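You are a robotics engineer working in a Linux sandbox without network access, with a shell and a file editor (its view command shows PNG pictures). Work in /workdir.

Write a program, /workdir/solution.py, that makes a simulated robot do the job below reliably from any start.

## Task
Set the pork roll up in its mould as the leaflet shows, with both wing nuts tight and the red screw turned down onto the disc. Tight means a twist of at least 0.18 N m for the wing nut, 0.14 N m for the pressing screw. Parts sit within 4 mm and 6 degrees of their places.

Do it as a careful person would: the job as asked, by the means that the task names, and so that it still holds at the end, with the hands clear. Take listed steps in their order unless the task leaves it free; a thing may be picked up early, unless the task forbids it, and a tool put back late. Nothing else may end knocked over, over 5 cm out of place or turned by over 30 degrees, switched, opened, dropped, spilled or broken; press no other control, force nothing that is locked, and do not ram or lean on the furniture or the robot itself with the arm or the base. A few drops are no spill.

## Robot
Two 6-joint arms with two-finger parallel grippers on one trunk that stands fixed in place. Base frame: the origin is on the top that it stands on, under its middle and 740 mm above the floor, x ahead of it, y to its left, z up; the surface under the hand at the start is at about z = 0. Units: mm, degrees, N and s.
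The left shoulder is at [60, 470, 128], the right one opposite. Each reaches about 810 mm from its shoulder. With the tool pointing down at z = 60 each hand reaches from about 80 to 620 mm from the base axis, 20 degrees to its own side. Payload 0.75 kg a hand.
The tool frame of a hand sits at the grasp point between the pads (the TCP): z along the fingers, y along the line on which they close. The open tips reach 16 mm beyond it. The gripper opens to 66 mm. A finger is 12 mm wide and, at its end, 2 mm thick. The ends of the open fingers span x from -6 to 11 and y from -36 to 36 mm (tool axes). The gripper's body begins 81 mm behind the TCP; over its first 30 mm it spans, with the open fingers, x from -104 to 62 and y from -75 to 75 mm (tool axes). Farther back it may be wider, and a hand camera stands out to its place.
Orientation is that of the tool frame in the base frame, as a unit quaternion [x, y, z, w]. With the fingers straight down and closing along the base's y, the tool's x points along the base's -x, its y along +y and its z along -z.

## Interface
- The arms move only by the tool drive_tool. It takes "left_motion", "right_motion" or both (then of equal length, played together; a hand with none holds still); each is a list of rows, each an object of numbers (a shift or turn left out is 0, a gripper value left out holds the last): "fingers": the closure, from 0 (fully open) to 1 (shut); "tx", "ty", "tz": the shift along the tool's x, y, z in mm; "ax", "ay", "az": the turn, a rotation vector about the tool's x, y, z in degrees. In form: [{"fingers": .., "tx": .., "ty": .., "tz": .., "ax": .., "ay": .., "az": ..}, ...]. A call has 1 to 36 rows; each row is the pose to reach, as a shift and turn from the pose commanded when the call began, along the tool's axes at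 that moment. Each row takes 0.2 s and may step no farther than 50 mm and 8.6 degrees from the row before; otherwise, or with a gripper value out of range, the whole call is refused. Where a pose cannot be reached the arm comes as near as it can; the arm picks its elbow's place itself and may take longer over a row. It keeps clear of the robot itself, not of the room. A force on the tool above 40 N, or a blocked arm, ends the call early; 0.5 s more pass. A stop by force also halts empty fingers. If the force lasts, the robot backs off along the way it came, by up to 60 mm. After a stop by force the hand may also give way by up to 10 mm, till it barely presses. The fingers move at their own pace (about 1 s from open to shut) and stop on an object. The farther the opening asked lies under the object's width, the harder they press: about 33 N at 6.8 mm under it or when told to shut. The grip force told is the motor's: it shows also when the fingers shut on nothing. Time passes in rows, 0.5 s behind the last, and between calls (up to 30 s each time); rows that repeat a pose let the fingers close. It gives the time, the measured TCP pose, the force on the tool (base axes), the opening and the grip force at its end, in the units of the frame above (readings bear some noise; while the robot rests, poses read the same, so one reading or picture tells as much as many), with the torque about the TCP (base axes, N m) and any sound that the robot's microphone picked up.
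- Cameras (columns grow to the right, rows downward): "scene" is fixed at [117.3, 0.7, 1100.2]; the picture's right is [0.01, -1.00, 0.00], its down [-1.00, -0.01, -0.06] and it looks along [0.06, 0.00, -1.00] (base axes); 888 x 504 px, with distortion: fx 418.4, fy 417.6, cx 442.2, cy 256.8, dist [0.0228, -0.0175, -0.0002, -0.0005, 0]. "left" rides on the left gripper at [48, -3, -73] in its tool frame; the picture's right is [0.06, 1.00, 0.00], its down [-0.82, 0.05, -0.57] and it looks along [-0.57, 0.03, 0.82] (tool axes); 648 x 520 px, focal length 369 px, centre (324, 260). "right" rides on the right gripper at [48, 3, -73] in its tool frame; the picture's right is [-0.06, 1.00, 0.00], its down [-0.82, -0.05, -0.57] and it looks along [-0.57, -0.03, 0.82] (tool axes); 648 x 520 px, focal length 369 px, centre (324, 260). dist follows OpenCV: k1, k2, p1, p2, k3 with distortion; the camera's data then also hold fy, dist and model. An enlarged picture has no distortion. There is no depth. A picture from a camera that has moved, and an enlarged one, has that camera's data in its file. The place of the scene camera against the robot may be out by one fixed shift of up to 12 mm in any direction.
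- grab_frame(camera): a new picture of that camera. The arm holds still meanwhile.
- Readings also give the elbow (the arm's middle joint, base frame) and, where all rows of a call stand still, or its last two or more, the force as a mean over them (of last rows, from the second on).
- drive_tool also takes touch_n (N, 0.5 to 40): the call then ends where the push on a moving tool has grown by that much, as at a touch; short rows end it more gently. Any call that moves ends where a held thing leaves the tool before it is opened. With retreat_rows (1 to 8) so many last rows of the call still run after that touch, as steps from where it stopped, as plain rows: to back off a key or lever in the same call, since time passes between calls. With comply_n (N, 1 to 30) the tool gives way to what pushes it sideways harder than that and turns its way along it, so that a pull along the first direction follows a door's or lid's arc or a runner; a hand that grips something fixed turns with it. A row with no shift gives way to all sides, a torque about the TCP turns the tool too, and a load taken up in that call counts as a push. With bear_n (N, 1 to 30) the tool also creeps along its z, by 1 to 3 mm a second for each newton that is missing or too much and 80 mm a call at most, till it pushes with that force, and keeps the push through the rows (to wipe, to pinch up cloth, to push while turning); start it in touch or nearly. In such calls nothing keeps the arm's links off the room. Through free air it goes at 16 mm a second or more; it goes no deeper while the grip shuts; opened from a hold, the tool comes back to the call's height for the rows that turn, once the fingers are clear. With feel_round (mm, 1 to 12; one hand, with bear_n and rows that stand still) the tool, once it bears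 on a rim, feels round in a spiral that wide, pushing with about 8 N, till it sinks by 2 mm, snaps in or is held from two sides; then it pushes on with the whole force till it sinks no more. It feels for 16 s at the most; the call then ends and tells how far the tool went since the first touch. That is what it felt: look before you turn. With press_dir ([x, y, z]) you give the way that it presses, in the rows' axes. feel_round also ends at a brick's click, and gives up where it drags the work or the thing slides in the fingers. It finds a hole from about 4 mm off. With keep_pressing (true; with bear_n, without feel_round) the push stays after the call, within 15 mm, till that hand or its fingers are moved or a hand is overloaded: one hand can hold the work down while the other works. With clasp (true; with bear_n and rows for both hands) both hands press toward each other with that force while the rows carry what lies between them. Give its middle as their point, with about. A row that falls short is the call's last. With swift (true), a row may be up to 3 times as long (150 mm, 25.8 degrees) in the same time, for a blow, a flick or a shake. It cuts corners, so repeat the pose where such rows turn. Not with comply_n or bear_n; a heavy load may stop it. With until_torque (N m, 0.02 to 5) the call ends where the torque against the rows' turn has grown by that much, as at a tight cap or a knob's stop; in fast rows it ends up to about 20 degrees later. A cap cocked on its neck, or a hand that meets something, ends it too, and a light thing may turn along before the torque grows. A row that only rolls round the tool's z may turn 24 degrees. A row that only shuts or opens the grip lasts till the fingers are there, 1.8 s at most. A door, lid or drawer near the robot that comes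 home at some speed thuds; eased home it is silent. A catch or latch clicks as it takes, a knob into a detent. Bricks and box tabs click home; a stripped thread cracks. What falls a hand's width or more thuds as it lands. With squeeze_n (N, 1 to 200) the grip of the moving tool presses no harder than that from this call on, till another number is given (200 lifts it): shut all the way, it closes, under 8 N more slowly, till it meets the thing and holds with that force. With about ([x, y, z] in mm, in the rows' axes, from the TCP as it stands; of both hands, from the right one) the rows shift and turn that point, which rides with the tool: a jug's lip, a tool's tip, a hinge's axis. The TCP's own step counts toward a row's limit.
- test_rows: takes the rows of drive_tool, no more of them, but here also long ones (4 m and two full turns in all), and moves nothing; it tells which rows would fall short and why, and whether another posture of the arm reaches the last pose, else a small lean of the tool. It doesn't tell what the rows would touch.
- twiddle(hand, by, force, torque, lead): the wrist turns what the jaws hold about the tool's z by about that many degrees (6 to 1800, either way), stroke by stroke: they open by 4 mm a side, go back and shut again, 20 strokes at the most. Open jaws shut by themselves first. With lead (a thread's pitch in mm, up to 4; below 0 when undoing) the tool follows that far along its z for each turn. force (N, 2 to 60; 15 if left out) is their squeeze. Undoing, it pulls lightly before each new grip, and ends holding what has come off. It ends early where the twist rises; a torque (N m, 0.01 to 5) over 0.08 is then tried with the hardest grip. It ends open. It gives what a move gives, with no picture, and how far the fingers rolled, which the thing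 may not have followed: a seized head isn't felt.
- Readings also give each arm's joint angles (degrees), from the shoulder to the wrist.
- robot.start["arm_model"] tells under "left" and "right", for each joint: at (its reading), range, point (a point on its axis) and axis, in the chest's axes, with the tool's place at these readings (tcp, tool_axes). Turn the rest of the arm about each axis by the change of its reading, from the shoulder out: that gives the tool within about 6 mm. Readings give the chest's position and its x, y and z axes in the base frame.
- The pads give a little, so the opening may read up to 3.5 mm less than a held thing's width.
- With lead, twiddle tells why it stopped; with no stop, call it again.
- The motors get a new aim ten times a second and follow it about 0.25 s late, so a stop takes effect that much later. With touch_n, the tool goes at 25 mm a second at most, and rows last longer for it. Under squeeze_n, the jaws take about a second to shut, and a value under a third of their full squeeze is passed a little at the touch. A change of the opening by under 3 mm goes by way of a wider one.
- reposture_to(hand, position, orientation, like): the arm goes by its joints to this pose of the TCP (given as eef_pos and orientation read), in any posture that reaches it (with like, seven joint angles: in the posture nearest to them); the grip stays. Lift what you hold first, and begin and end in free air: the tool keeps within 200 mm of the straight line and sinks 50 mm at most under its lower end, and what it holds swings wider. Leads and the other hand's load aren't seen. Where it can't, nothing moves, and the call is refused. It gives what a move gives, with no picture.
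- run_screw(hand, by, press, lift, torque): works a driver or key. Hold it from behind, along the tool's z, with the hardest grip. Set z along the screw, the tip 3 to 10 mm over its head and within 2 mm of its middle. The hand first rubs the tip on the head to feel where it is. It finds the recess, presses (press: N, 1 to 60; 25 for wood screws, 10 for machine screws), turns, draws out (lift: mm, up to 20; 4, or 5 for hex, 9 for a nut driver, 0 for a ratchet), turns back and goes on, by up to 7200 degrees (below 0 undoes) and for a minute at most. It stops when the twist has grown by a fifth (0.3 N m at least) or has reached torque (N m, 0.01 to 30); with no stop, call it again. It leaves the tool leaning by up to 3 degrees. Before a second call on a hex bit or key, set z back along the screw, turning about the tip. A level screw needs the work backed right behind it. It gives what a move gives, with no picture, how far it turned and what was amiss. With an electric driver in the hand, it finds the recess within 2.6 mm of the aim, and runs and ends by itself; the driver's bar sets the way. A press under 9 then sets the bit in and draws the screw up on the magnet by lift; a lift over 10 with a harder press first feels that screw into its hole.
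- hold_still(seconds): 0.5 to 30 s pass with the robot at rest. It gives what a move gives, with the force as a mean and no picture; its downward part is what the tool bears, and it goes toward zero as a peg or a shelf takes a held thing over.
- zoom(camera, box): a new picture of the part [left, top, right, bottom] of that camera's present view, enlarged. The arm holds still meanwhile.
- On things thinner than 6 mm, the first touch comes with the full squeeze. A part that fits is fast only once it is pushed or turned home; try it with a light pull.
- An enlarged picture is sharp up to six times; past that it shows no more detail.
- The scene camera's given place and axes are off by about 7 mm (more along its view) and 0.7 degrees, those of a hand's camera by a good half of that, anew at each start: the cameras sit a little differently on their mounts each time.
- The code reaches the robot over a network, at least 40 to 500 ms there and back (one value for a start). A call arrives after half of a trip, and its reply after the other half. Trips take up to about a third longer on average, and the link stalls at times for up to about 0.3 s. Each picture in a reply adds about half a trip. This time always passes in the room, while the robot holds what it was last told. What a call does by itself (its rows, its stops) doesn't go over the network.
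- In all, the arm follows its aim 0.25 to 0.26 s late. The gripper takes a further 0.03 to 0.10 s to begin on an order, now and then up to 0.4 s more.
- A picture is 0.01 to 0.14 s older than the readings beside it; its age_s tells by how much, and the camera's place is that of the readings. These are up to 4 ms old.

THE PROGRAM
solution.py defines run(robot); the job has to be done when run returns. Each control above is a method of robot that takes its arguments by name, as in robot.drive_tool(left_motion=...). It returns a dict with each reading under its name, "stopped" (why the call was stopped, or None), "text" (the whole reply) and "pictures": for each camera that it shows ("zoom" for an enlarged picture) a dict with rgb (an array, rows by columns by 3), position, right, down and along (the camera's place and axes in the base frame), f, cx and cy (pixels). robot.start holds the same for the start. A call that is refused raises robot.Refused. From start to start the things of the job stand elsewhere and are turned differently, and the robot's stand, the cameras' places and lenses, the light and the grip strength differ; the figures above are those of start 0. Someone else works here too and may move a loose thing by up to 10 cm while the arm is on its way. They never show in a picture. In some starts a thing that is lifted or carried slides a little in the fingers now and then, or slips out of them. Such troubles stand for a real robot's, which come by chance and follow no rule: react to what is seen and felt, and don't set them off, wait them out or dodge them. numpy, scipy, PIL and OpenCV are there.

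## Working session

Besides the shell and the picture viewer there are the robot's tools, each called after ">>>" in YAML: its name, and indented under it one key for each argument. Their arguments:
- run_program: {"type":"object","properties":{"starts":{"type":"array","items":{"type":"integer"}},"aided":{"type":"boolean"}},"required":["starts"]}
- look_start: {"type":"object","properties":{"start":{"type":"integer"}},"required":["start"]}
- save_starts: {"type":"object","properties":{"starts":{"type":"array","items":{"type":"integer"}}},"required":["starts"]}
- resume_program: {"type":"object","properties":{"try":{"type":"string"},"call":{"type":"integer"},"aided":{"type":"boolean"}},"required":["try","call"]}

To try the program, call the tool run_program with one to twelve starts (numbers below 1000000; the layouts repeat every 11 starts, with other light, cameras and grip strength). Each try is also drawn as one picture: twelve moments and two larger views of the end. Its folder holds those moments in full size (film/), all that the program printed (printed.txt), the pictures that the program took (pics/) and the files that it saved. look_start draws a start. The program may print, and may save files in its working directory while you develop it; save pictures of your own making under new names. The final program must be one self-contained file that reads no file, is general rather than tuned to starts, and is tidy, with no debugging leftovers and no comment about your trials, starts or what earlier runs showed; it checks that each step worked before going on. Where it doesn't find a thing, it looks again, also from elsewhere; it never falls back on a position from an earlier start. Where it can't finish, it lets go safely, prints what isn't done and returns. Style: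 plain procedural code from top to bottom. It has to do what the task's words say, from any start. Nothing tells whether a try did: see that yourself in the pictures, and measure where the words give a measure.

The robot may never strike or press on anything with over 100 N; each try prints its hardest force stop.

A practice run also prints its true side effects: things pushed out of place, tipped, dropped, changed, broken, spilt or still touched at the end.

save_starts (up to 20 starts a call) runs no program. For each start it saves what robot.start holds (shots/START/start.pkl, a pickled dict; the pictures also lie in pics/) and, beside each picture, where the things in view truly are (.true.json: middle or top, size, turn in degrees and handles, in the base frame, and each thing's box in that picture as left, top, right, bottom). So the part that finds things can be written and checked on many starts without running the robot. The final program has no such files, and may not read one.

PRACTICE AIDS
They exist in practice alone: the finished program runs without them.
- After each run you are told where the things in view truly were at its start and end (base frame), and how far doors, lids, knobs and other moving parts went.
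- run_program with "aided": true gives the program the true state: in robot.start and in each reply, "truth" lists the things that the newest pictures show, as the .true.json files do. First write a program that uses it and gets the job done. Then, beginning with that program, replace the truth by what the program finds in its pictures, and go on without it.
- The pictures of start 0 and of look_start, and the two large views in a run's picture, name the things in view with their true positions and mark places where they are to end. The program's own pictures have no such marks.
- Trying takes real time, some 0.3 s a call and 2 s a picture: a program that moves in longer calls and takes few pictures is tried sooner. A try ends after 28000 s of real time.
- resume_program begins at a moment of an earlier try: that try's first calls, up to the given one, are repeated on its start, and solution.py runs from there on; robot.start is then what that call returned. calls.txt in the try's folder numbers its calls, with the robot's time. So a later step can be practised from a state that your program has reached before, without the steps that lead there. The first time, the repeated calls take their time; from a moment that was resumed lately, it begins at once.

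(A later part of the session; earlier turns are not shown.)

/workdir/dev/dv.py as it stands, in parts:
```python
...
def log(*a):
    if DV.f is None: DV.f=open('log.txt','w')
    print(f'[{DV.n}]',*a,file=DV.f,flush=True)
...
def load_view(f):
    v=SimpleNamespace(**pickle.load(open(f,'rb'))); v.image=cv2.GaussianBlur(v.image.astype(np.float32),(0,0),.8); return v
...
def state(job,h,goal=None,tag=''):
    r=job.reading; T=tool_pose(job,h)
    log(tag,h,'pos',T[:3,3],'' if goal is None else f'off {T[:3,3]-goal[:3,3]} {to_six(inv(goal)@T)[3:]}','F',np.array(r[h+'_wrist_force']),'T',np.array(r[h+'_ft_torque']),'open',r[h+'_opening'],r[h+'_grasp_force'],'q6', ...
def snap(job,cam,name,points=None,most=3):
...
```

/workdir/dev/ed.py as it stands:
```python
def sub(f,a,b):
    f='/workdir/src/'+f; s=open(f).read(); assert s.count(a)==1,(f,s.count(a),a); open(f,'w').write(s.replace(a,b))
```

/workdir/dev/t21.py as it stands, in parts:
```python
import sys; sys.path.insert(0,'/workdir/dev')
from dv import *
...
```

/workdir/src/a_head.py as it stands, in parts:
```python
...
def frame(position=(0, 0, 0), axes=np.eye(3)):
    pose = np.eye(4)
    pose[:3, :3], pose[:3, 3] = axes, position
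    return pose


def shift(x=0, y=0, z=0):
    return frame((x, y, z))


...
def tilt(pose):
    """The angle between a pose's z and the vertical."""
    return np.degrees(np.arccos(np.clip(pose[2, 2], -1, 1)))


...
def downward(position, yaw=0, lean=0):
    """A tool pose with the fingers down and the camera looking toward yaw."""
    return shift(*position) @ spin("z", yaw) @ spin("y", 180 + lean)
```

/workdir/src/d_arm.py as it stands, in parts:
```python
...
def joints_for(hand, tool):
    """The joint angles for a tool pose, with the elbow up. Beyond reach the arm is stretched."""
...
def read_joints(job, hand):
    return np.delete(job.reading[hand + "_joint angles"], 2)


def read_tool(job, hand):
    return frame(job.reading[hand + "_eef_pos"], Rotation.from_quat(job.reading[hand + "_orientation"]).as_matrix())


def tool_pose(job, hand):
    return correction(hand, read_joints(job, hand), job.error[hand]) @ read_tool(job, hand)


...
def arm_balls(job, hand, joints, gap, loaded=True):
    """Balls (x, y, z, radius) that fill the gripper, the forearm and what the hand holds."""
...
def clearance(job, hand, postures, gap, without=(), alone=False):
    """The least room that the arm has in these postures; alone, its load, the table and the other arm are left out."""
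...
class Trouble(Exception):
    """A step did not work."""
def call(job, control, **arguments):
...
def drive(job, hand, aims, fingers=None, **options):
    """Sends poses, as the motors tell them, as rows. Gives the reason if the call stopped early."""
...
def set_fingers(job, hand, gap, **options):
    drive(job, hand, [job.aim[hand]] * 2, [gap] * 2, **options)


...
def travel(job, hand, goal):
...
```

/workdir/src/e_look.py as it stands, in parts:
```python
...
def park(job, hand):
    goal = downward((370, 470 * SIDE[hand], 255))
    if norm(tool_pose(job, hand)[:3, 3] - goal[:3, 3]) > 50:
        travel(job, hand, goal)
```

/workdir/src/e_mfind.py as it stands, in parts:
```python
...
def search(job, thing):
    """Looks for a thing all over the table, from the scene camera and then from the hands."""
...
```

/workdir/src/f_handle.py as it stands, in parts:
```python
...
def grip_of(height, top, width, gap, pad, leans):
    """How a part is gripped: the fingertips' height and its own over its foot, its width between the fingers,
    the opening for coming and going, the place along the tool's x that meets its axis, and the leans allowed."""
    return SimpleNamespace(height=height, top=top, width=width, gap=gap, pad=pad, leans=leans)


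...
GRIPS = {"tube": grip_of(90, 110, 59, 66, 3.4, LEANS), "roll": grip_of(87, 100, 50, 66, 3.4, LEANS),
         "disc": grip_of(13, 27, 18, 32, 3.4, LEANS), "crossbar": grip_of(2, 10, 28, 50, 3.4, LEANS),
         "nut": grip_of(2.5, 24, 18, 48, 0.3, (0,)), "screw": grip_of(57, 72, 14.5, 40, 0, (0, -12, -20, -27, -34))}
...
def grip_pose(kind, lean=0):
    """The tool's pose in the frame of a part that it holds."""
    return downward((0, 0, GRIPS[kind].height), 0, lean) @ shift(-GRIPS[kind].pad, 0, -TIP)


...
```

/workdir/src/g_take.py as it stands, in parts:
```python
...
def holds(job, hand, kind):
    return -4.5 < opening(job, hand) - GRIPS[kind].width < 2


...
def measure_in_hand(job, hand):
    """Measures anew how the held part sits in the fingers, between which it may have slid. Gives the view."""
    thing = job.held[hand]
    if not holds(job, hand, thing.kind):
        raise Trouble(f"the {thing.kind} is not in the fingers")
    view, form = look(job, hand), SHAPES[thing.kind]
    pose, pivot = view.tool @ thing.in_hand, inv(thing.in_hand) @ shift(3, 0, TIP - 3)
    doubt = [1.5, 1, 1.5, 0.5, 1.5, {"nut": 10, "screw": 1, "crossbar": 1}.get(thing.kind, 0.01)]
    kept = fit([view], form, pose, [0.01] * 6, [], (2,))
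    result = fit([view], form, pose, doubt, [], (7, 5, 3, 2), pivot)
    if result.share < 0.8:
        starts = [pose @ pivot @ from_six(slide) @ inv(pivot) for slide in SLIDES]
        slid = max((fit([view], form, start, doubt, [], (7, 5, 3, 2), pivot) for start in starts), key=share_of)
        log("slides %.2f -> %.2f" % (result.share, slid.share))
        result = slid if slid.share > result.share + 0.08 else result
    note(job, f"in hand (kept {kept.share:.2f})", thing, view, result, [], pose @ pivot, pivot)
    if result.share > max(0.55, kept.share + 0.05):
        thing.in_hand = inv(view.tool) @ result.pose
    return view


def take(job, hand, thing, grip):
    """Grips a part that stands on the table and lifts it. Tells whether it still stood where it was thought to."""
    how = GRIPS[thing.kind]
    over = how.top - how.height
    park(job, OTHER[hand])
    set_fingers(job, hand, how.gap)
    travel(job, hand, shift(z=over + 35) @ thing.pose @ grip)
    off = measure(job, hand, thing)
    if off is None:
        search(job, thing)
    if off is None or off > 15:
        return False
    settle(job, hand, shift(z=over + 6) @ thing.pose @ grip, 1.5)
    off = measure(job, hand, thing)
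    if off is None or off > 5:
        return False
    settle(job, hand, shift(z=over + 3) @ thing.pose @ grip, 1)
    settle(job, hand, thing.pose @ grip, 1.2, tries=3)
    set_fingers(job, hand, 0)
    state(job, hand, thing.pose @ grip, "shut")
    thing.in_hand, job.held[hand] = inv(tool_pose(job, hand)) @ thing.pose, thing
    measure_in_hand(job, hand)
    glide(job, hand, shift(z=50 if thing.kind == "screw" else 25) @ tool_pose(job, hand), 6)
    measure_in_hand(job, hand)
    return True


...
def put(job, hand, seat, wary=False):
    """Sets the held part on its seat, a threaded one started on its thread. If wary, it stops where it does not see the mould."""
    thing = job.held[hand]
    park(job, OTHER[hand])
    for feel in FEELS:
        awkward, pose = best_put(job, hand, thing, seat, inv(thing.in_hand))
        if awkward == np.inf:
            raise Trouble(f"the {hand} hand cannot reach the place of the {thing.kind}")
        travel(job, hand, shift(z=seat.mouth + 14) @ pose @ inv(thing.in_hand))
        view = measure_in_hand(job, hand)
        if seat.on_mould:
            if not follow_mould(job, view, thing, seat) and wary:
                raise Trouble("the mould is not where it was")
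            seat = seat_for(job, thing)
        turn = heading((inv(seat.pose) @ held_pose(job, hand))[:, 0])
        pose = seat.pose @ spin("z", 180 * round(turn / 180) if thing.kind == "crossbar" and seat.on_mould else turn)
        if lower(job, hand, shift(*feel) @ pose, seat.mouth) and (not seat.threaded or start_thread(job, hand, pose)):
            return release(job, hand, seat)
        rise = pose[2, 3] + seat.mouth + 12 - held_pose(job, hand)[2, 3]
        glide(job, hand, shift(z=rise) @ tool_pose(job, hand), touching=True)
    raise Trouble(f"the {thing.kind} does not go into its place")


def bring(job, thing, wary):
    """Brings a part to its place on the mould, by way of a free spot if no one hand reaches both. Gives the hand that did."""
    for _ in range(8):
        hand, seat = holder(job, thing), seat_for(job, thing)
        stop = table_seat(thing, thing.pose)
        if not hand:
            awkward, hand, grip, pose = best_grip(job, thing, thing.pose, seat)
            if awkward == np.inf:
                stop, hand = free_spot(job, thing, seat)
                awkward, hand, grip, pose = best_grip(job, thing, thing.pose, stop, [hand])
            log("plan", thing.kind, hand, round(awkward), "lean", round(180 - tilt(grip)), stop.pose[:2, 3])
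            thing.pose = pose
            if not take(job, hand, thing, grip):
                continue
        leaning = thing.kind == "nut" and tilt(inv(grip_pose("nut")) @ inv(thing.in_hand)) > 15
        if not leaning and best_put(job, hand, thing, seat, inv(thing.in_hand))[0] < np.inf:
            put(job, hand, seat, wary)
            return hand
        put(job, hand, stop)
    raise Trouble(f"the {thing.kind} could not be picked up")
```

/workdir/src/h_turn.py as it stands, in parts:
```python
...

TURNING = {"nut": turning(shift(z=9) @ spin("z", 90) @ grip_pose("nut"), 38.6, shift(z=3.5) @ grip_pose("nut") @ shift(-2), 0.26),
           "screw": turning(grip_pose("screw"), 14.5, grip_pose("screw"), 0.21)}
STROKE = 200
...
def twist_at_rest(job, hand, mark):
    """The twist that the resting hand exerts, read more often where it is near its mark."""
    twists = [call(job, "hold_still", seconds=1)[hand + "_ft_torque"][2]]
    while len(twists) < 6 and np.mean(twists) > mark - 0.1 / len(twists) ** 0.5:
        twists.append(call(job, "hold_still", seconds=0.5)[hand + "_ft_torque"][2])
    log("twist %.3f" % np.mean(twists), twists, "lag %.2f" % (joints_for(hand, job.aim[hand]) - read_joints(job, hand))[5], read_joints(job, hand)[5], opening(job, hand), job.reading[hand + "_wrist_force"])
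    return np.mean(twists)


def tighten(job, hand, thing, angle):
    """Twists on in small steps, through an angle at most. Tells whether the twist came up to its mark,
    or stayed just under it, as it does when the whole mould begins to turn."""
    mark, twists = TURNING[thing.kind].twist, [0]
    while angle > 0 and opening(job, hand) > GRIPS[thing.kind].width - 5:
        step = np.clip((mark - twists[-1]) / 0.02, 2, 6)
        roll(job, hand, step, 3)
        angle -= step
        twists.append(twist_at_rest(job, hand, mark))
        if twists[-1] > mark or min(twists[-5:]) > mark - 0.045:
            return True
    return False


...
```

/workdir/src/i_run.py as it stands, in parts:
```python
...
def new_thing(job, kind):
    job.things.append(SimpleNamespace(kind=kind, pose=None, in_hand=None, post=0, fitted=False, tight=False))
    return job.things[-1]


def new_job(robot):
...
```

>>> run_program:
  starts: [3]
  aided: true

```text
start 3: the program ran to its end; ended at 11 s after 14 calls; force stops 0; side effects: none; picture: runs/025_start3/film.png
truly, at the start (base frame, mm): mould tube middle [131.0, 139.0, 55.0], turned -92.0 degrees; wrapped pork roll middle [191.0, 346.0, 50.0], turned -76.0 degrees; pressing disc middle [329.0, 401.0, 13.0], turned -76.0 degrees; mould crossbar middle [85.0, -59.0, 5.0], turned -96.0 degrees; wing nut middle [153.0, -152.0, 12.0], turned -98.0 degrees; wing nut middle [340.0, -181.0, 12.0], turned -127.0 degrees; pressing screw middle [368.0, -357.0, 44.0], turned -57.0 degrees; mould base middle [240.0, 40.0, 83.0], turned -90.0 degrees; screw block middle [368.0, -357.0, 18.0], turned -57.0 degrees; leaflet middle [712.0, -52.0, 133.0], turned -89.0 degrees
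truly, at the end (base frame, mm): mould tube middle [131.0, 139.0, 55.0], turned -92.0 degrees; wrapped pork roll middle [191.0, 346.0, 50.0], turned -76.0 degrees; pressing disc middle [329.0, 401.0, 13.0], turned -76.0 degrees; mould crossbar middle [85.0, -59.0, 5.0], turned -96.0 degrees; wing nut middle [340.0, -181.0, 12.0], turned -127.0 degrees; pressing screw middle [368.0, -357.0, 44.0], turned -57.0 degrees; mould base middle [240.0, 40.0, 83.0], turned -90.0 degrees; screw block middle [368.0, -357.0, 18.0], turned -57.0 degrees
(20, 0) [100.19 -63.65  10.77] near 67 [ 92.97 -31.63 150.64  31.  ] every row is in reach
(10, 0) [ 90.19 -63.65  10.77] near 58 [ 82.97 -31.63 150.64  31.  ] every row is in reach
(5, 0) [ 85.19 -63.65  10.77] near 53 [ 77.97 -31.63 150.64  31.  ] every row is in reach
(0, 0) [ 80.19 -63.65  10.77] near 49 [ 72.97 -31.63 150.64  31.  ] every row is in reach
(-10, 0) [ 70.19 -63.65  10.77] near 39 [ 62.97 -31.63 150.64  31.  ] every row is in reach
(0, 20) [ 80.19 -63.65  30.77] near 49 [ 72.97 -31.63 170.64  31.  ] every row is in reach
(0, 50) [ 80.19 -63.65  60.77] near 49 [ 72.97 -31.63 200.64  31.  ] every row is in reach
(-10, 50) [ 70.19 -63.65  60.77] near 39 [ 62.97 -31.63 200.64  31.  ] every row is in reach
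(-20, 50) [ 60.19 -63.65  60.77] near 31 [ 52.97 -31.63 200.64  31.  ] every row is in reach
(-30, 50) [ 50.19 -63.65  60.77] near 22 [ 42.97 -31.63 200.64  31.  ] every row is in reach
(-30, 150) [ 50.19 -63.65 160.77] near 22 [ 42.97 -31.63 300.64  31.  ] every row is in reach
(-45, 150) [ 35.19 -63.65 160.77] near 11 [ 27.97 -31.63 300.64  31.  ] every row is in reach
```

```bash
cd /workdir; grep -hE "plan crossbar|shut" runs/023_start3/log.txt | cut -c1-180 | sed -n 4,5p; cat > solution.py <<'EOF'
import sys; sys.path.insert(0,'/workdir/dev')
from dv import *
def run(robot):
    job=new_job(robot)
    v=load_view('/workdir/runs/024_start3/views/0160.pkl')
    h='right'; goal=v.job['aim'][h]
    park(job,'left'); set_fingers(job,h,50); travel(job,h,shift(x=5,z=80)@goal)
    for dx,dz in ((3,50),(2,30),(2,20),(2,12),(2,8),(0,8),(-3,8),(5,8),(5,60),(-10,60),(-20,60),(-28,60),(0,60)):
        p=shift(x=dx,z=dz)@goal
        drive(job,h,[p]*3)
        b=arm_balls(job,h,joints_for(h,p),50,False); d=np.hypot(b[:,0],b[:,1])-b[:,3]; i=d.argmin()
        job.things=[]
        print((dx,dz),read_tool(job,h)[:3,3]-p[:3,3],joints_for(h,p)-read_joints(job,h),'room %.0f'%clearance(job,h,[joints_for(h,p)],50,alone=True),job.reading[h+'_wrist_force'],job.reading['text'].split('clock')[0][:160].replace('\n',' '))
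EOF
```

```text
[143] plan crossbar left 16 lean 8 None
[161] shut left pos [ 81.18 -65.98  18.99] off [-0.19 -1.72  1.4 ] [-0.29 -0.31 -0.07] F [-0.5 -6.3 -0.5] T [-0.2  -0.03  0.02] open 27.6 33.1 q6 -7.2
```

>>> run_program:
  starts: [3]
  aided: true

```text
start 3: the program crashed; ended at 21 s after 12 calls; force stops 0; side effects: none; picture: runs/026_start3/film.png
truly, at the start (base frame, mm): mould tube middle [131.0, 139.0, 55.0], turned -92.0 degrees; wrapped pork roll middle [191.0, 346.0, 50.0], turned -76.0 degrees; pressing disc middle [329.0, 401.0, 13.0], turned -76.0 degrees; mould crossbar middle [85.0, -59.0, 5.0], turned -96.0 degrees; wing nut middle [153.0, -152.0, 12.0], turned -98.0 degrees; wing nut middle [340.0, -181.0, 12.0], turned -127.0 degrees; pressing screw middle [368.0, -357.0, 44.0], turned -57.0 degrees; mould base middle [240.0, 40.0, 83.0], turned -90.0 degrees; screw block middle [368.0, -357.0, 18.0], turned -57.0 degrees; leaflet middle [712.0, -52.0, 133.0], turned -89.0 degrees
truly, at the end (base frame, mm): mould tube middle [131.0, 139.0, 55.0], turned -92.0 degrees; wrapped pork roll middle [191.0, 346.0, 50.0], turned -76.0 degrees; pressing disc middle [329.0, 401.0, 13.0], turned -76.0 degrees; mould crossbar middle [85.0, -59.0, 5.0], turned -96.0 degrees; wing nut middle [153.0, -152.0, 12.0], turned -98.0 degrees; wing nut middle [340.0, -181.0, 12.0], turned -127.0 degrees; pressing screw middle [368.0, -357.0, 44.0], turned -57.0 degrees; mould base middle [240.0, 40.0, 83.0], turned -90.0 degrees; screw block middle [368.0, -357.0, 18.0], turned -57.0 degrees
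(3, 50) [3.11 1.45 3.83] [ 0.1   0.23  0.38  1.16 -0.17 -0.57] room 17 [-0.5, 0.8, 3.0] 
(2, 30) [2.31 2.05 3.73] [-0.03  0.12  0.43  1.54 -0.2  -1.16] room 13 [0.1, 0.3, 2.7] 
(2, 20) [2.01 2.75 3.23] [-0.13  0.    0.56  1.71 -0.11 -1.52] room 11 [1.3, 1.2, 2.8] 
(2, 12) [1.91 3.45 3.73] [-0.13 -0.03  0.71  1.69 -0.23 -1.48] room 9 [0.4, 0.5, 2.7] 
(2, 8) [1.91 2.15 3.13] [-0.13  0.11  0.52  1.83 -0.19 -1.61] room 9 [-0.2, 0.7, 2.7] 
(0, 8) [2.31 2.35 2.73] [-0.08  0.    0.44  1.84 -0.18 -1.53] room 7 [-0.1, 0.7, 2.8] 
(-3, 8) [2.81 2.05 2.33] [ 0.03 -0.01  0.47  1.8  -0.17 -1.46] room 5 [1.1, 1.4, 2.5] 
(5, 8) [0.71 1.25 1.93] [-0.34  0.04  0.39  2.06 -0.19 -1.88] room 11 [-0.8, -0.2, 1.5] 
Traceback (most recent call last):
  File "/workdir/src/d_arm.py", line 126, in call
    reply = getattr(job.robot, control)(**arguments)
Refused: row 1 steps farther than a row can; nothing moved

The above exception was the direct cause of the following exception:

Traceback (most recent call last):
  File "solution.py", line 10, in run
    drive(job,h,[p]*3)
    ~~~~~^^^^^^^^^^^^^
  File "/workdir/src/d_arm.py", line 139, in drive
    stopped = call(job, "drive_tool", **{hand + "_motion": rows}, **options)["stopped"]
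              ~~~~^^^^^^^^^^^^^^^^^^^^^^^^^^^^^^^^^^^^^^^^^^^^^^^^^^^^^^^^^^
  File "/workdir/dev/dv.py", line 23, in call
    r=_call(job,control,**a); DV.n+=1
  File "/workdir/src/d_arm.py", line 128, in call
    raise Trouble(f"the robot refused a call: {refusal}") from refusal
dv.Trouble: the robot refused a call: row 1 steps farther than a row can; nothing moved
```

```bash
cd /workdir; sed -i 's/for dx,dz in .*/for dx,dz,g in ((3,50,50),(2,20,50),(0,8,50),(0,4,50),(0,2,50),(0,0,50),(0,0,0),(0,0,0),(0,10,0),(0,0,0),(0,0,50),(0,30,50),(0,60,50),(-10,60,50),(-20,60,50),(-28,60,50),(0,60,50)):/; s/drive(job,h,\[p\]\*3)/drive(job,h,[p]*3,[g]*3)/; s/print((dx,dz),/print((dx,dz,g),/' solution.py
```

```text
(no output)
```

>>> run_program:
  starts: [3]
  aided: true

```text
start 3: the program ran to its end; ended at 35 s after 20 calls; force stops 0; side effects: none; picture: runs/027_start3/film.png
truly, at the start (base frame, mm): mould tube middle [131.0, 139.0, 55.0], turned -92.0 degrees; wrapped pork roll middle [191.0, 346.0, 50.0], turned -76.0 degrees; pressing disc middle [329.0, 401.0, 13.0], turned -76.0 degrees; mould crossbar middle [85.0, -59.0, 5.0], turned -96.0 degrees; wing nut middle [153.0, -152.0, 12.0], turned -98.0 degrees; wing nut middle [340.0, -181.0, 12.0], turned -127.0 degrees; pressing screw middle [368.0, -357.0, 44.0], turned -57.0 degrees; mould base middle [240.0, 40.0, 83.0], turned -90.0 degrees; screw block middle [368.0, -357.0, 18.0], turned -57.0 degrees; leaflet middle [712.0, -52.0, 133.0], turned -89.0 degrees
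truly, at the end (base frame, mm): mould tube middle [131.0, 139.0, 55.0], turned -92.0 degrees; wrapped pork roll middle [191.0, 346.0, 50.0], turned -76.0 degrees; pressing disc middle [329.0, 401.0, 13.0], turned -76.0 degrees; mould crossbar middle [86.0, -61.0, 5.0], turned -96.0 degrees; wing nut middle [153.0, -152.0, 12.0], turned -98.0 degrees; wing nut middle [340.0, -181.0, 12.0], turned -127.0 degrees; pressing screw middle [368.0, -357.0, 44.0], turned -57.0 degrees; mould base middle [240.0, 40.0, 83.0], turned -90.0 degrees; screw block middle [368.0, -357.0, 18.0], turned -57.0 degrees
(3, 50, 50) [3.01 1.35 3.83] [ 0.1   0.33  0.18  1.36  0.03 -0.87] room 17 [0.3, 0.1, 2.7] 
(2, 20, 50) [1.81 1.75 2.73] [-0.13  0.1   0.36  1.81 -0.01 -1.52] room 11 [1.3, 1.5, 1.9] 
(0, 8, 50) [1.41 2.25 3.13] [-0.28  0.1   0.34  2.14  0.02 -1.93] room 7 [0.7, 1.2, 3.4] 
(0, 4, 50) [1.41 2.85 3.33] [-0.28  0.06  0.45  2.06  0.06 -1.85] room 7 [0.1, 1.2, 2.7] 
(0, 2, 50) [1.21 2.95 3.73] [-0.28  0.14  0.44  2.02 -0.02 -1.8 ] room 7 [-0.7, -1.4, 5.9] 
(0, 0, 50) [1.31 3.05 5.73] [-0.28  0.42  0.54  2.08 -0.29 -2.06] room 6 [-1.4, -3.2, 13.1] 
(0, 0, 0) [10.01  2.75  5.63] [ 0.92  0.42  0.54  1.98 -0.09 -0.96] room 6 [2.4, -1.5, 9.4] 
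(0, 0, 0) [10.01  2.75  5.63] [ 0.92  0.42  0.44  1.98 -0.09 -0.96] room 6 [3.2, -1.9, 10.8] 
(0, 10, 0) [ 4.51  0.45 -4.57] [ 0.32 -0.77 -0.06  1.77  0.9  -1.07] room 7 [1.1, 6.4, -3.3] 
(0, 0, 0) [4.11 1.35 5.63] [ 0.22  0.62  0.24  1.58 -0.29 -0.96] room 6 [1.1, -2.5, 9.6] 
(0, 0, 50) [3.61 1.55 5.83] [ 0.32  0.62  0.24  1.08 -0.19 -0.66] room 6 [-0.1, 0.6, 1.0] 
(0, 30, 50) [ 3.21 -2.95 -6.87] [ 0.02 -1.   -0.05  1.69 -0.2  -1.33] room 12 [0.6, 0.3, -4.9] 
(0, 60, 50) [ 2.51 -2.85 -7.77] [-0.08 -1.01 -0.2   1.53 -0.04 -1.23] room 17 [0.6, 0.1, -4.3] 
(-10, 60, 50) [ 3.11 -2.05 -7.27] [ 0.03 -1.05 -0.15  1.36  0.01 -0.76] room 7 [1.1, 3.3, -3.6] 
(-20, 60, 50) [ 3.01 -1.55 -6.77] [ 0.05 -0.94 -0.06  1.29  0.1  -0.69] room -2 [-0.6, 3.1, -2.7] 
(-28, 60, 50) [ 2.91 -2.05 -6.57] [ 0.02 -0.9  -0.12  1.35 -0.09 -0.73] room -8 [0.8, 2.3, -4.1] 
(0, 60, 50) [ 1.71 -2.65 -6.27] [-0.18 -0.81 -0.    1.53 -0.34 -1.23] room 17 [-0.2, 0.5, -4.9]
```

```bash
cd /workdir; cp dev/whole.py solution.py; python3 - <<'EOF'
import sys; sys.path.insert(0,'dev')
from ed import sub
sub('f_handle.py','''    """The tool's pose in the frame of a part that it holds."""
    return downward((0, 0, GRIPS[kind].height), 0, lean)''','''    """The tool's pose in the frame of a part that it holds. The corners of leaning fingers stay off the table."""
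    height = max(GRIPS[kind].height, 2.5 + 6 * abs(np.sin(np.radians(lean))))
    return downward((0, 0, height), 0, lean)''')
sub('f_handle.py','"crossbar": grip_of(2, 10','"crossbar": grip_of(3, 10')
sub('g_take.py','''    thing.in_hand, job.held[hand] = inv(tool_pose(job, hand)) @ thing.pose, thing
''','''    x, _, z = (inv(tool_pose(job, hand)) @ thing.pose)[:3, 3]
    thing.in_hand, job.held[hand] = frame((x, 0, z), grip[:3, :3].T), thing
''')
sub('g_take.py','''        thing.in_hand = inv(view.tool) @ result.pose
    return view
''','''        thing.in_hand = inv(view.tool) @ result.pose
    thing.askew = result.share < 0.35 or thing.kind == "nut" and tilt(grip_pose("nut") @ thing.in_hand) > 10
    return view
''')
sub('g_take.py','''between which it may have slid. Gives the view."""''','''and notes if it has slid too far to be fitted. Gives the view."""''')
sub('g_take.py','''        if seat.on_mould:
            if not follow_mould''','''        if seat.on_mould:
            if thing.askew:
                raise Trouble(f"the {thing.kind} sits askew in the fingers")
            if not follow_mould''')
sub('g_take.py','''        leaning = thing.kind == "nut" and tilt(inv(grip_pose("nut")) @ inv(thing.in_hand)) > 15
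        if not leaning and best_put''','''        if not thing.askew and best_put''')
sub('i_run.py','post=0, fitted=False','askew=False, post=0, fitted=False')
sub('h_turn.py','''    twists = [call(job, "hold_still", seconds=1)[hand + "_ft_torque"][2]]
    while len(twists) < 6 and np.mean(twists) > mark - 0.1 / len(twists) ** 0.5:
        twists.append(call(job, "hold_still", seconds=0.5)[hand + "_ft_torque"][2])
    log("twist %.3f" % np.mean(twists), twists,''','''    twists = [call(job, "hold_still", seconds=1.5)[hand + "_ft_torque"][2]]
    if twists[0] > mark - 0.06:
        twists = [call(job, "hold_still", seconds=0.5)[hand + "_ft_torque"][2] for _ in range(5)]
    log("twist %.3f" % np.mean(twists), twists,''')
sub('h_turn.py','"""The twist that the resting hand exerts, read more often where it is near its mark."""','"""The twist that the hand exerts once it has come to rest, as a mean where it is near its mark."""')
sub('h_turn.py','@ shift(-2), 0.26)','@ shift(-2), 0.245)')
sub('h_turn.py','grip_pose("screw"), 0.21)','grip_pose("screw"), 0.2)')
sub('h_turn.py','mark - 0.045','mark - 0.035')
EOF
cat > dev/sumlog.py <<'EOF'
import sys,re,glob
for d in sys.argv[1:]:
    L=open(d+'/log.txt').read().split('\n'); print('==',d)
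    last=None
    for i,l in enumerate(L):
        w=l.split(' ',1)[-1]; show=False
        m=re.search(r'share ([\d.]+) (\d+) moved \[([^\]]*)\]',l)
        if m: sh=float(m[1]); mv=[float(x) for x in m[3].split()]
        if w.startswith(('TROUBLE','SOUND')) or w.startswith('STOP') and 'torque grew' not in w: show=True
        if w.startswith('in hand'):
            first=any(' shut ' in x for x in L[i-2:i]); show=sh<.7 or not first and (max(map(abs,mv[:3]))>1.5 or max(map(abs,mv[3:]))>2.5)
        if w.startswith('measure'): show=sh<.7 or max(map(abs,mv[:2]))>8
        if w.startswith(('hover','mould base','fine','sits','thread')): show=sh<.65 or w.startswith('hover') and max(map(abs,mv[:2]))>2
        if w.startswith('lowered'): show=float(re.search(r'off \[([^\]]*)\]',l)[1].split()[2])>3.5
        if w.startswith('shut'): show=max(abs(float(x)) for x in re.search(r'off \[([^\]]*)\]',l)[1].split())>2.5
        if w.startswith('pulled'): show=float(re.search(r'off \[([^\]]*)\]',l)[1].split()[2])>1.5
        if w.startswith('twist') and not L[i+1].split(' ',1)[-1].startswith('twist'): print(l.split(' lag')[0],'steps',sum('twist' in x for x in L[max(0,i-25):i+1]))
        if w.startswith('DONE done7'): show=True
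        if show: print(re.sub(r' +',' ',l)[:170])
EOF
python3 dev/sumlog.py runs/024_start6
```

```text
== runs/024_start6
[115] in hand (kept 0.50) disc view 115 share 0.51 139 moved [-0.18 0.06 0.22 0.04 0.11 -0. ] at [235.08 43.2 140.09] tilt 0.45
[299] twist 0.267 [0.36, 0.27, 0.24, 0.29, 0.21, 0.23] steps 9
[451] twist 0.280 [0.37, 0.31, 0.27, 0.25, 0.26, 0.22] steps 8
[472] in hand (kept 0.67) screw view 472 share 0.86 70 moved [ 0.9 0.08 -2.19 0. 1.57 -0.24] at [ 259.21 -370.35 56.65] tilt 0.10
[583] twist 0.237 [0.23, 0.25, 0.24, 0.25, 0.24, 0.21] steps 2
[589] DONE done7 clock 1102.8 real 1126
```

>>> run_program:
  starts: [3,5,20,21]
  aided: true

```text
start 3: the program ran to its end; ended at 1511 s after 808 calls; force stops 0; side effects: none; picture: runs/028_start3/film.png
truly, at the start (base frame, mm): mould tube middle [131.0, 139.0, 55.0], turned -92.0 degrees; wrapped pork roll middle [191.0, 346.0, 50.0], turned -76.0 degrees; pressing disc middle [329.0, 401.0, 13.0], turned -76.0 degrees; mould crossbar middle [85.0, -59.0, 5.0], turned -96.0 degrees; wing nut middle [153.0, -152.0, 12.0], turned -98.0 degrees; wing nut middle [340.0, -181.0, 12.0], turned -127.0 degrees; pressing screw middle [368.0, -357.0, 44.0], turned -57.0 degrees; mould base middle [240.0, 40.0, 83.0], turned -90.0 degrees; screw block middle [368.0, -357.0, 18.0], turned -57.0 degrees; leaflet middle [712.0, -52.0, 133.0], turned -89.0 degrees
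truly, at the end (base frame, mm): mould tube middle [241.0, 38.0, 70.0], turned -93.0 degrees; wrapped pork roll middle [242.0, 36.0, 65.0], turned -104.0 degrees; pressing disc middle [241.0, 37.0, 128.0], turned -161.0 degrees; mould crossbar middle [241.0, 39.0, 152.0], turned -91.0 degrees; wing nut middle [242.0, 95.0, 169.0], turned 68.0 degrees; wing nut middle [239.0, -17.0, 169.0], turned 23.0 degrees; pressing screw middle [241.0, 39.0, 178.0], turned -51.0 degrees; screw block middle [367.0, -357.0, 18.0], turned -57.0 degrees
Trouble: the left hand was stopped on its way: stopped in row 23 (left hand): the held thing left the tool; the commanded pose is now the measured one.
Trouble: the left hand was stopped on its way: stopped in row 7 (left hand): the held thing left the tool; the commanded pose is now the measured one.
Trouble: the screw is not to be seen on its thread.
The pork roll is set up in its mould; both wing nuts and the pressing screw are tight.

start 5: the program ran to its end; ended at 1815 s after 835 calls; force stops 0; side effects: none; picture: runs/028_start5/film.png
truly, at the start (base frame, mm): mould tube middle [312.0, 210.0, 55.0], turned -71.0 degrees; wrapped pork roll middle [100.0, 301.0, 50.0], turned -77.0 degrees; pressing disc middle [322.0, 395.0, 13.0], turned -72.0 degrees; mould crossbar middle [162.0, -197.0, 5.0], turned -116.0 degrees; wing nut middle [330.0, -152.0, 12.0], turned -109.0 degrees; wing nut middle [365.0, -239.0, 12.0], turned -106.0 degrees; pressing screw middle [262.0, -351.0, 44.0], turned -93.0 degrees; mould base middle [240.0, 40.0, 83.0], turned -90.0 degrees; screw block middle [262.0, -351.0, 18.0], turned -93.0 degrees; leaflet middle [676.0, -62.0, 133.0], turned -99.0 degrees
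truly, at the end (base frame, mm): mould tube middle [249.0, 37.0, 70.0], turned -107.0 degrees; wrapped pork roll middle [250.0, 36.0, 65.0], turned -82.0 degrees; pressing disc middle [250.0, 37.0, 128.0], turned -138.0 degrees; mould crossbar middle [249.0, 39.0, 152.0], turned -96.0 degrees; wing nut middle [255.0, 93.0, 169.0], turned 70.0 degrees; wing nut middle [243.0, -18.0, 169.0], turned 43.0 degrees; pressing screw middle [312.0, -416.0, 7.0], turned 149.0 degrees; screw block middle [262.0, -352.0, 18.0], turned -94.0 degrees; peppercorn tin middle [755.0, 590.0, 43.0], turned -112.0 degrees
Trouble: the right hand was stopped on its way: stopped in row 7 (right hand): the held thing left the tool; the commanded pose is now the measured one.
Trouble: the right hand was stopped: stopped in row 10 (right hand): the held thing left the tool; the commanded pose is now the measured one.
Trouble: the right hand was stopped on its way: stopped in row 8 (right hand): the held thing left the tool; the commanded pose is now the measured one.
Trouble: the screw could not be picked up.
Trouble: the screw could not be picked up.
Trouble: the screw could not be picked up.
Not done: the screw is not tight in its place.

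start 20: the program ran to its end; ended at 1098 s after 640 calls; force stops 0; side effects: none; picture: runs/028_start20/film.png
truly, at the start (base frame, mm): mould tube middle [215.0, 201.0, 55.0], turned -116.0 degrees; wrapped pork roll middle [95.0, 298.0, 50.0], turned -125.0 degrees; pressing disc middle [219.0, 327.0, 13.0], turned -90.0 degrees; mould crossbar middle [164.0, -129.0, 5.0], turned -57.0 degrees; wing nut middle [312.0, -129.0, 12.0], turned -94.0 degrees; wing nut middle [344.0, -225.0, 12.0], turned -64.0 degrees; pressing screw middle [246.0, -320.0, 44.0], turned -103.0 degrees; mould base middle [240.0, 40.0, 83.0], turned -90.0 degrees; screw block middle [246.0, -320.0, 18.0], turned -103.0 degrees; leaflet middle [668.0, 85.0, 133.0], turned -84.0 degrees
truly, at the end (base frame, mm): mould tube middle [240.0, 39.0, 70.0], turned -132.0 degrees; wrapped pork roll middle [241.0, 38.0, 65.0], turned -123.0 degrees; pressing disc middle [241.0, 39.0, 128.0], turned -135.0 degrees; mould crossbar middle [239.0, 41.0, 152.0], turned -90.0 degrees; wing nut middle [240.0, 96.0, 169.0], turned -59.0 degrees; wing nut middle [240.0, -16.0, 169.0], turned 51.0 degrees; pressing screw middle [239.0, 41.0, 178.0], turned 145.0 degrees; screw block middle [245.0, -321.0, 18.0], turned -103.0 degrees
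The pork roll is set up in its mould; both wing nuts and the pressing screw are tight.

start 21: the program ran to its end; ended at 1153 s after 658 calls; force stops 0; side effects: none; picture: runs/028_start21/film.png
truly, at the start (base frame, mm): mould tube middle [235.0, 260.0, 55.0], turned -88.0 degrees; wrapped pork roll middle [120.0, 316.0, 50.0], turned -75.0 degrees; pressing disc middle [311.0, 422.0, 13.0], turned -99.0 degrees; mould crossbar middle [157.0, -157.0, 5.0], turned -61.0 degrees; wing nut middle [358.0, -136.0, 12.0], turned -76.0 degrees; wing nut middle [269.0, -161.0, 12.0], turned -77.0 degrees; pressing screw middle [178.0, -370.0, 44.0], turned -63.0 degrees; mould base middle [240.0, 40.0, 83.0], turned -90.0 degrees; screw block middle [178.0, -370.0, 18.0], turned -63.0 degrees
truly, at the end (base frame, mm): mould tube middle [241.0, 40.0, 70.0], turned -104.0 degrees; wrapped pork roll middle [242.0, 39.0, 65.0], turned -72.0 degrees; pressing disc middle [242.0, 40.0, 128.0], turned -144.0 degrees; mould crossbar middle [241.0, 40.0, 152.0], turned -92.0 degrees; wing nut middle [243.0, 96.0, 169.0], turned 86.0 degrees; wing nut middle [240.0, -15.0, 169.0], turned 19.0 degrees; pressing screw middle [241.0, 40.0, 178.0], turned 142.0 degrees; screw block middle [177.0, -371.0, 18.0], turned -63.0 degrees
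The pork roll is set up in its mould; both wing nuts and the pressing screw are tight.
```

```bash
cd /workdir; python3 dev/sumlog.py runs/028_start{3,20,21}; python3 dev/sumlog.py runs/028_start5 | head -40
```

```text
== runs/028_start3
[90] in hand (kept 0.20) roll view 90 share 0.83 138 moved [ 0.04 -0.01 5.25 -0.18 0.83 0. ] at [235.94 41.7 122.25] tilt 2.20
[124] STOP drive_tool stopped in row 23 (left hand): the held thing left the tool; the commanded pose is now the measured one
[124] SOUND heard thud
[124] TROUBLE the left hand was stopped on its way: stopped in row 23 (left hand): the held thing left the tool; the commanded pose is now the measured one
[151] STOP drive_tool stopped in row 7 (left hand): the held thing left the tool; the commanded pose is now the measured one
[151] TROUBLE the left hand was stopped on its way: stopped in row 7 (left hand): the held thing left the tool; the commanded pose is now the measured one
[165] measure disc view 165 share 0.96 71 moved [ 59.08 -36.37 -0.27 -0. -0. 45. ] at [342.96 88.68 0.06] tilt 0.00
[180] in hand (kept 0.59) disc view 180 share 0.60 144 moved [-0.05 0.03 0.13 0.07 -0.04 -0. ] at [233.4 43.18 133.36] tilt 0.94
[436] twist 0.268 [0.31, 0.28, 0.28, 0.25, 0.22] steps 17
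[487] in hand (kept 0.48) nut view 487 share 0.80 82 moved [-0.02 0.4 0.28 0.01 -0.03 5.94] at [238.67 96.95 168.91] tilt 1.31
[645] twist 0.248 [0.28, 0.29, 0.22, 0.23, 0.22] steps 11
[717] thread screw view 717 share 0.28 89 moved [ 0.25 -2.65 0.18 -0. 0. 19.79] at [237.12 41.11 152.5 ] tilt 0.00
[717] TROUBLE the screw is not to be seen on its thread
[798] twist 0.228 [0.26, 0.19, 0.22, 0.25, 0.22] steps 1
[805] DONE done7 clock 1503.3 real 1646
== runs/028_start20
[67] lowered left pos [241.9 34.03 127.68] off [ 0.61 -1.2 6.71] [-0.25 -0.85 0.29] F [ 0.1 0.6 15.1] T [ 0.49 0.14 -0.05] open 57.3 32.4 q6 -6.0
[104] measure disc view 104 share 0.98 95 moved [25.95 47. 0.04 0. -0. 45. ] at [271.88 336.7 0.28] tilt 0.00
[107] measure disc view 107 share 0.94 134 moved [21.03 18.29 0.18 -0. -0. 30. ] at [299.24 342.03 0.46] tilt 0.01
[120] in hand (kept 0.46) disc view 120 share 0.49 140 moved [-0.31 0.06 0.58 -0.01 0.12 0. ] at [242.66 38. 138.66] tilt 0.26
[208] in hand (kept 0.41) nut view 208 share 0.71 80 moved [-0.31 0.17 0.97 0.02 -0.82 6.18] at [239.73 93.55 172.65] tilt 1.50
[344] twist 0.250 [0.29, 0.27, 0.25, 0.25, 0.19] steps 11
[361] in hand (kept 0.72) nut view 361 share 0.68 76 moved [ 0.29 0.15 -0.51 0.16 -0.16 0.22] at [ 344.57 -227.28 0.61] tilt 0.39
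[509] twist 0.248 [0.28, 0.27, 0.26, 0.2, 0.23] steps 11
[518] measure screw view 518 share 0.82 57 moved [ 8.37 1.62 -0.04 -0. 0. 1.94] at [ 246.11 -322.21 7.95] tilt 0.00
[631] twist 0.242 [0.21, 0.25, 0.24, 0.25, 0.26] steps 2
[637] DONE done7 clock 1090.1 real 1260
== runs/028_start21
[95] sits roll view 95 share 0.64 47 moved [ 0.06 0.56 0.14 0.01 0.18 30.33] at [230.52 42.94 15.14] tilt 0.18
[98] measure disc view 98 share 0.86 162 moved [ 2.21 -38.04 0.53 -0. 0. 15. ] at [289.92 384.87 0.53] tilt 0.00
[101] measure disc view 101 share 0.87 166 moved [ 1.3 -12.38 0.3 0. -0.01 15. ] at [287.97 372.57 0.83] tilt 0.01
[111] in hand (kept 0.25) disc view 111 share 0.60 140 moved [-0.13 0.04 4.69 0.13 0.75 0. ] at [229.47 44.21 132.28] tilt 1.27
[202] in hand (kept 0.46) nut view 202 share 0.89 75 moved [-0.04 -0.38 0.61 0.01 -0.37 -7.21] at [228.85 97.14 173.52] tilt 1.50
[351] twist 0.248 [0.32, 0.24, 0.24, 0.22, 0.22] steps 12
[357] sits nut view 357 share 0.42 52 moved [ -1.02 0.44 0.22 0.02 0. 177.73] at [229.01 103.97 157.22] tilt 0.01
[544] twist 0.260 [0.31, 0.29, 0.23, 0.22, 0.25] steps 13
[649] twist 0.238 [0.24, 0.23, 0.27, 0.24, 0.21] steps 1
[655] DONE done7 clock 1145.0 real 1309
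== runs/028_start5
[98] sits roll view 98 share 0.63 49 moved [ 0.84 1.25 -0.04 -0.06 0.04 15.16] at [233.54 40.48 14.96] tilt 0.07
[115] in hand (kept 0.60) disc view 115 share 0.62 141 moved [-0.22 0.01 0.3 0.05 0.13 0. ] at [234.12 39.91 138.52] tilt 0.38
[140] STOP drive_tool stopped in row 7 (right hand): the held thing left the tool; the commanded pose is now the measured one
[140] TROUBLE the right hand was stopped on its way: stopped in row 7 (right hand): the held thing left the tool; the commanded pose is now the measured one
[154] measure crossbar view 154 share 0.00 124 moved [ 0. -0. 0. -0. -0. -0.] at [ 153.62 -191.55 -0.31] tilt 0.00
[186] lowered right pos [233.42 45.45 186.11] off [-0.52 0.85 7.55] [ 0.57 -1.59 0.27] F [ 4.5 10.6 10.6] T [-0.4 -0.01 -0.01] open 27.6 32.7 q6 -17.3
[223] in hand (kept 0.51) nut view 223 share 0.88 80 moved [-0.26 -0.37 0.84 0.13 -0.4 -5.11] at [234.8 -13.19 170.47] tilt 1.34
[380] twist 0.252 [0.29, 0.28, 0.27, 0.2, 0.22] steps 12
[402] in hand (kept 0.30) nut view 402 share 0.84 81 moved [ 0.07 0.51 0.48 -0.08 0.09 8.07] at [110.31 88.71 19.54] tilt 0.74
[579] twist 0.248 [0.3, 0.24, 0.25, 0.24, 0.21] steps 11
[602] STOP drive_tool stopped in row 10 (right hand): the held thing left the tool; the commanded pose is now the measured one
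[602] TROUBLE the right hand was stopped: stopped in row 10 (right hand): the held thing left the tool; the commanded pose is now the measured one
[627] STOP drive_tool stopped in row 8 (right hand): the held thing left the tool; the commanded pose is now the measured one
[627] TROUBLE the right hand was stopped on its way: stopped in row 8 (right hand): the held thing left the tool; the commanded pose is now the measured one
[641] measure screw view 641 share 0.16 62 moved [ 0.01 -0.21 -0. 0. -0. 2.72] at [ 277.13 -402.41 8.03] tilt 0.00
[648] measure screw view 648 share 0.13 68 moved [-0.03 0.88 0. -0. -0. 1.59] at [ 276.55 -403.36 8.03] tilt 0.00
[655] measure screw view 655 share 0.16 62 moved [-0.01 0.5 0. -0. -0. 1.29] at [ 276.81 -403.03 8.04] tilt 0.00
[662] measure screw view 662 share 0.16 62 moved [-0. 0.17 -0. -0. -0. 2.15] at [ 276.84 -402.68 8.03] tilt 0.00
[669] measure screw view 669 share 0.16 63 moved [-0.03 1.33 0. -0. -0. 1.55] at [ 276.37 -403.73 8.04] tilt 0.00
[676] measure screw view 676 share 0.13 68 moved [-0. 0.08 0. -0. -0. 2.56] at [ 276.92 -402.63 8.03] tilt 0.00
[683] measure screw view 683 share 0.16 62 moved [-0.02 0.67 0. -0. -0. 2. ] at [ 276.53 -403.11 8.03] tilt 0.00
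[690] measure screw view 690 share 0.16 61 moved [-0.03 1.08 0. -0. -0. 1.62] at [ 276.51 -403.56 8.03] tilt 0.00
[694] TROUBLE the screw could not be picked up
[706] measure screw view 706 share 0.17 60 moved [-0.03 1. 0. -0. -0. 1.54] at [ 276.48 -403.43 8.03] tilt 0.00
[713] measure screw view 713 share 0.16 61 moved [-0.03 1.12 0. -0. -0. 1.5 ] at [ 276.47 -403.56 8.04] tilt 0.00
[720] measure screw view 720 share 0.16 62 moved [-0.02 1.04 0. -0. -0. 1.45] at [ 276.49 -403.48 8.03] tilt 0.00
[727] measure screw view 727 share 0.15 67 moved [ 0. -0.11 -0. 0. 0. 2.98] at [ 277.02 -402.44 8.04] tilt 0.00
[734] measure screw view 734 share 0.16 62 moved [-0.02 0.65 0. -0. -0. 1.68] at [ 276.65 -403.12 8.03] tilt 0.00
[741] measure screw view 741 share 0.16 64 moved [-0.04 0.75 -0. -0. -0. 2.03] at [ 276.6 -403.2 8.03] tilt 0.00
[748] measure screw view 748 share 0.14 69 moved [-0.02 0.55 0. -0. -0. 1.65] at [ 276.83 -403.12 8.04] tilt 0.00
[755] measure screw view 755 share 0.15 62 moved [-0.02 0.6 0. -0. -0. 1.44] at [ 276.67 -403.13 8.03] tilt 0.00
[759] TROUBLE the screw could not be picked up
[771] measure screw view 771 share 0.16 63 moved [-0.02 0.64 0. -0. -0. 1.68] at [ 276.68 -403.15 8.03] tilt 0.00
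[778] measure screw view 778 share 0.15 68 moved [-0.03 0.82 0. -0. -0. 1.79] at [ 276.64 -403.32 8.03] tilt 0.00
[785] measure screw view 785 share 0.14 64 moved [-0.03 1.09 0. -0. -0. 1.45] at [ 276.4 -403.52 8.03] tilt 0.00
[792] measure screw view 792 share 0.16 63 moved [-0.02 0.7 0. -0. -0. 1.42] at [ 276.69 -403.24 8.03] tilt 0.00
[799] measure screw view 799 share 0.16 63 moved [-0.07 1.2 -0. -0. -0. 1.54] at [ 276.47 -403.64 8.04] tilt 0.00
[806] measure screw view 806 share 0.16 61 moved [-0.03 1.23 0. -0. -0. 1.3 ] at [ 276.36 -403.65 8.03] tilt 0.00
[813] measure screw view 813 share 0.17 60 moved [-0.02 0.72 0. -0. -0. 1.81] at [ 276.69 -403.24 8.04] tilt 0.00
```

```bash
cd /workdir; for s in 3 5; do grep -vE "sight|fingers|mould moved" runs/028_start$s/log.txt | cut -c1-190 | grep -B6 -A1 -E "STOP.*left the tool"; echo ======; done
```

```text
[109] measure disc view 109 share 0.87 173 moved [-1.95  1.19  0.43  0.   -0.   -0.  ] at [323.23 405.57   0.77] tilt 0.01
[113] measure disc view 113 share 0.91 166 moved [-0.28  0.31 -0.14  0.    0.01  0.  ] at [323.05 405.94   0.63] tilt 0.01
[120] shut left pos [326.   405.42  30.02] off [-0.33  0.37  0.09] [-0.04  0.31  0.21] F [ 2.6 -0.6  0.3] T [-0.08 -0.16  0.01] open 16.8 33.3 q6 0.0
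[121] in hand (kept 0.75) disc view 121 share 0.87 139 moved [ 0.05  0.32  0.1  -0.03  0.03  0.  ] at [323.16 406.57   0.53] tilt 0.35
[123] in hand (kept 0.90) disc view 123 share 0.89 139 moved [-0.1   0.01  0.06  0.01  0.16  0.  ] at [320.56 407.88  24.13] tilt 1.25
[123] way left 18 60 5 4
[124] STOP drive_tool stopped in row 23 (left hand): the held thing left the tool; the commanded pose is now the measured one
[124] SOUND heard thud
--
[137] measure disc view 137 share 0.94 171 moved [-1.45  0.76  0.39  0.   -0.   -0.  ] at [325.4  172.38   0.68] tilt 0.01
[142] measure disc view 142 share 0.95 166 moved [-0.03 -0.04 -0.18 -0.    0.   -0.  ] at [325.34 172.38   0.5 ] tilt 0.00
[147] shut left pos [329.17 169.74  29.87] off [ 1.42 -0.23  0.08] [-0.23 -0.44  0.45] F [-0.5  0.6 -0.1] T [0.1  0.13 0.04] open 16.6 33.0 q6 3.5
[148] in hand (kept 0.78) disc view 148 share 0.89 141 moved [-0.24  0.27  0.22  0.13  0.55 -0.  ] at [326.29 173.18   0.3 ] tilt 0.15
[150] in hand (kept 0.89) disc view 150 share 0.87 141 moved [-0.13  0.01  0.09  0.05  0.21 -0.  ] at [323.75 176.19  22.39] tilt 1.35
[150] way left 18 60 4 13
[151] STOP drive_tool stopped in row 7 (left hand): the held thing left the tool; the commanded pose is now the measured one
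[151] TROUBLE the left hand was stopped on its way: stopped in row 7 (left hand): the held thing left the tool; the commanded pose is now the measured one
======
[131] measure crossbar view 131 share 1.00 120 moved [-3.62 -1.3   0.31 -0.   -0.01  0.21] at [ 157.71 -197.71   -0.01] tilt 0.01
[133] measure crossbar view 133 share 1.00 126 moved [-0.22  0.18  0.55 -0.   -0.01 -0.06] at [ 157.45 -197.83    0.54] tilt 0.02
[136] shut right pos [ 158.56 -197.44   19.52] off [ 0.65 -0.6  -0.97] [ 0.26  0.13 -0.05] F [-0.5 -1.3  2.6] T [ 0.29 -0.04 -0.03] open 27.9 33.5 q6 10.5
[137] in hand (kept 0.81) crossbar view 137 share 0.97 128 moved [ 0.28  0.2  -0.6   0.05  0.1   0.06] at [ 157.96 -198.48    1.1 ] tilt 0.37
[139] in hand (kept 0.95) crossbar view 139 share 0.95 128 moved [-0.06  0.01  0.08 -0.04 -0.27 -0.03] at [ 155.84 -203.15   23.27] tilt 0.59
[139] way right 18 60 4 3
[140] STOP drive_tool stopped in row 7 (right hand): the held thing left the tool; the commanded pose is now the measured one
[140] TROUBLE the right hand was stopped on its way: stopped in row 7 (right hand): the held thing left the tool; the commanded pose is now the measured one
--
[585] way left 18 60 2 1
[587] way right 18 60 3 2
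[589] measure screw view 589 share 0.86 65 moved [ 3.69  1.16 -0.07 -0.    0.   -1.44] at [ 259.71 -349.61    7.93] tilt 0.00
[594] measure screw view 594 share 0.92 73 moved [ 0.15  0.05 -0.03 -0.    0.    0.01] at [ 259.75 -349.76    7.91] tilt 0.01
[600] shut right pos [ 258.38 -342.33   79.1 ] off [-1.69  0.04 -0.34] [ 0.66  0.04 -0.01] F [ 1.  -0.1  0.2] T [ 0.09 -0.06  0.03] open 14.2 32.7 q6 150.1
[601] in hand (kept 0.66) screw view 601 share 0.83 71 moved [-0.36  0.12 -0.25 -0.04  0.07  0.13] at [ 257.49 -349.78    8.32] tilt 0.51
[602] STOP drive_tool stopped in row 10 (right hand): the held thing left the tool; the commanded pose is now the measured one
[602] TROUBLE the right hand was stopped: stopped in row 10 (right hand): the held thing left the tool; the commanded pose is now the measured one
--
[616] measure screw view 616 share 0.97 61 moved [ 3.13  0.93 -0.07 -0.    0.   -0.15] at [ 259.87 -349.06    7.93] tilt 0.00
[619] measure screw view 619 share 0.94 72 moved [ 0.9  -0.05 -0.05 -0.    0.   -0.11] at [ 259.88 -349.95    7.88] tilt 0.00
[623] shut right pos [ 259.91 -343.01   79.98] off [ 0.51 -0.44  0.58] [-0.43  0.01  0.33] F [-0.8  0.9  5.2] T [-0.04  0.11 -0.05] open 14.1 33.1 q6 147.1
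[624] in hand (kept 0.50) screw view 624 share 0.82 71 moved [-0.02  0.32 -0.21  0.06  0.07  0.15] at [ 261.33 -349.71    8.08] tilt 0.56
[626] in hand (kept 0.77) screw view 626 share 0.86 71 moved [ 0.46  0.05 -0.83  0.16  0.84  0.15] at [ 259.41 -349.39   58.68] tilt 0.57
[626] way right 18 60 5 22
[627] STOP drive_tool stopped in row 8 (right hand): the held thing left the tool; the commanded pose is now the measured one
[627] TROUBLE the right hand was stopped on its way: stopped in row 8 (right hand): the held thing left the tool; the commanded pose is now the measured one
======
```

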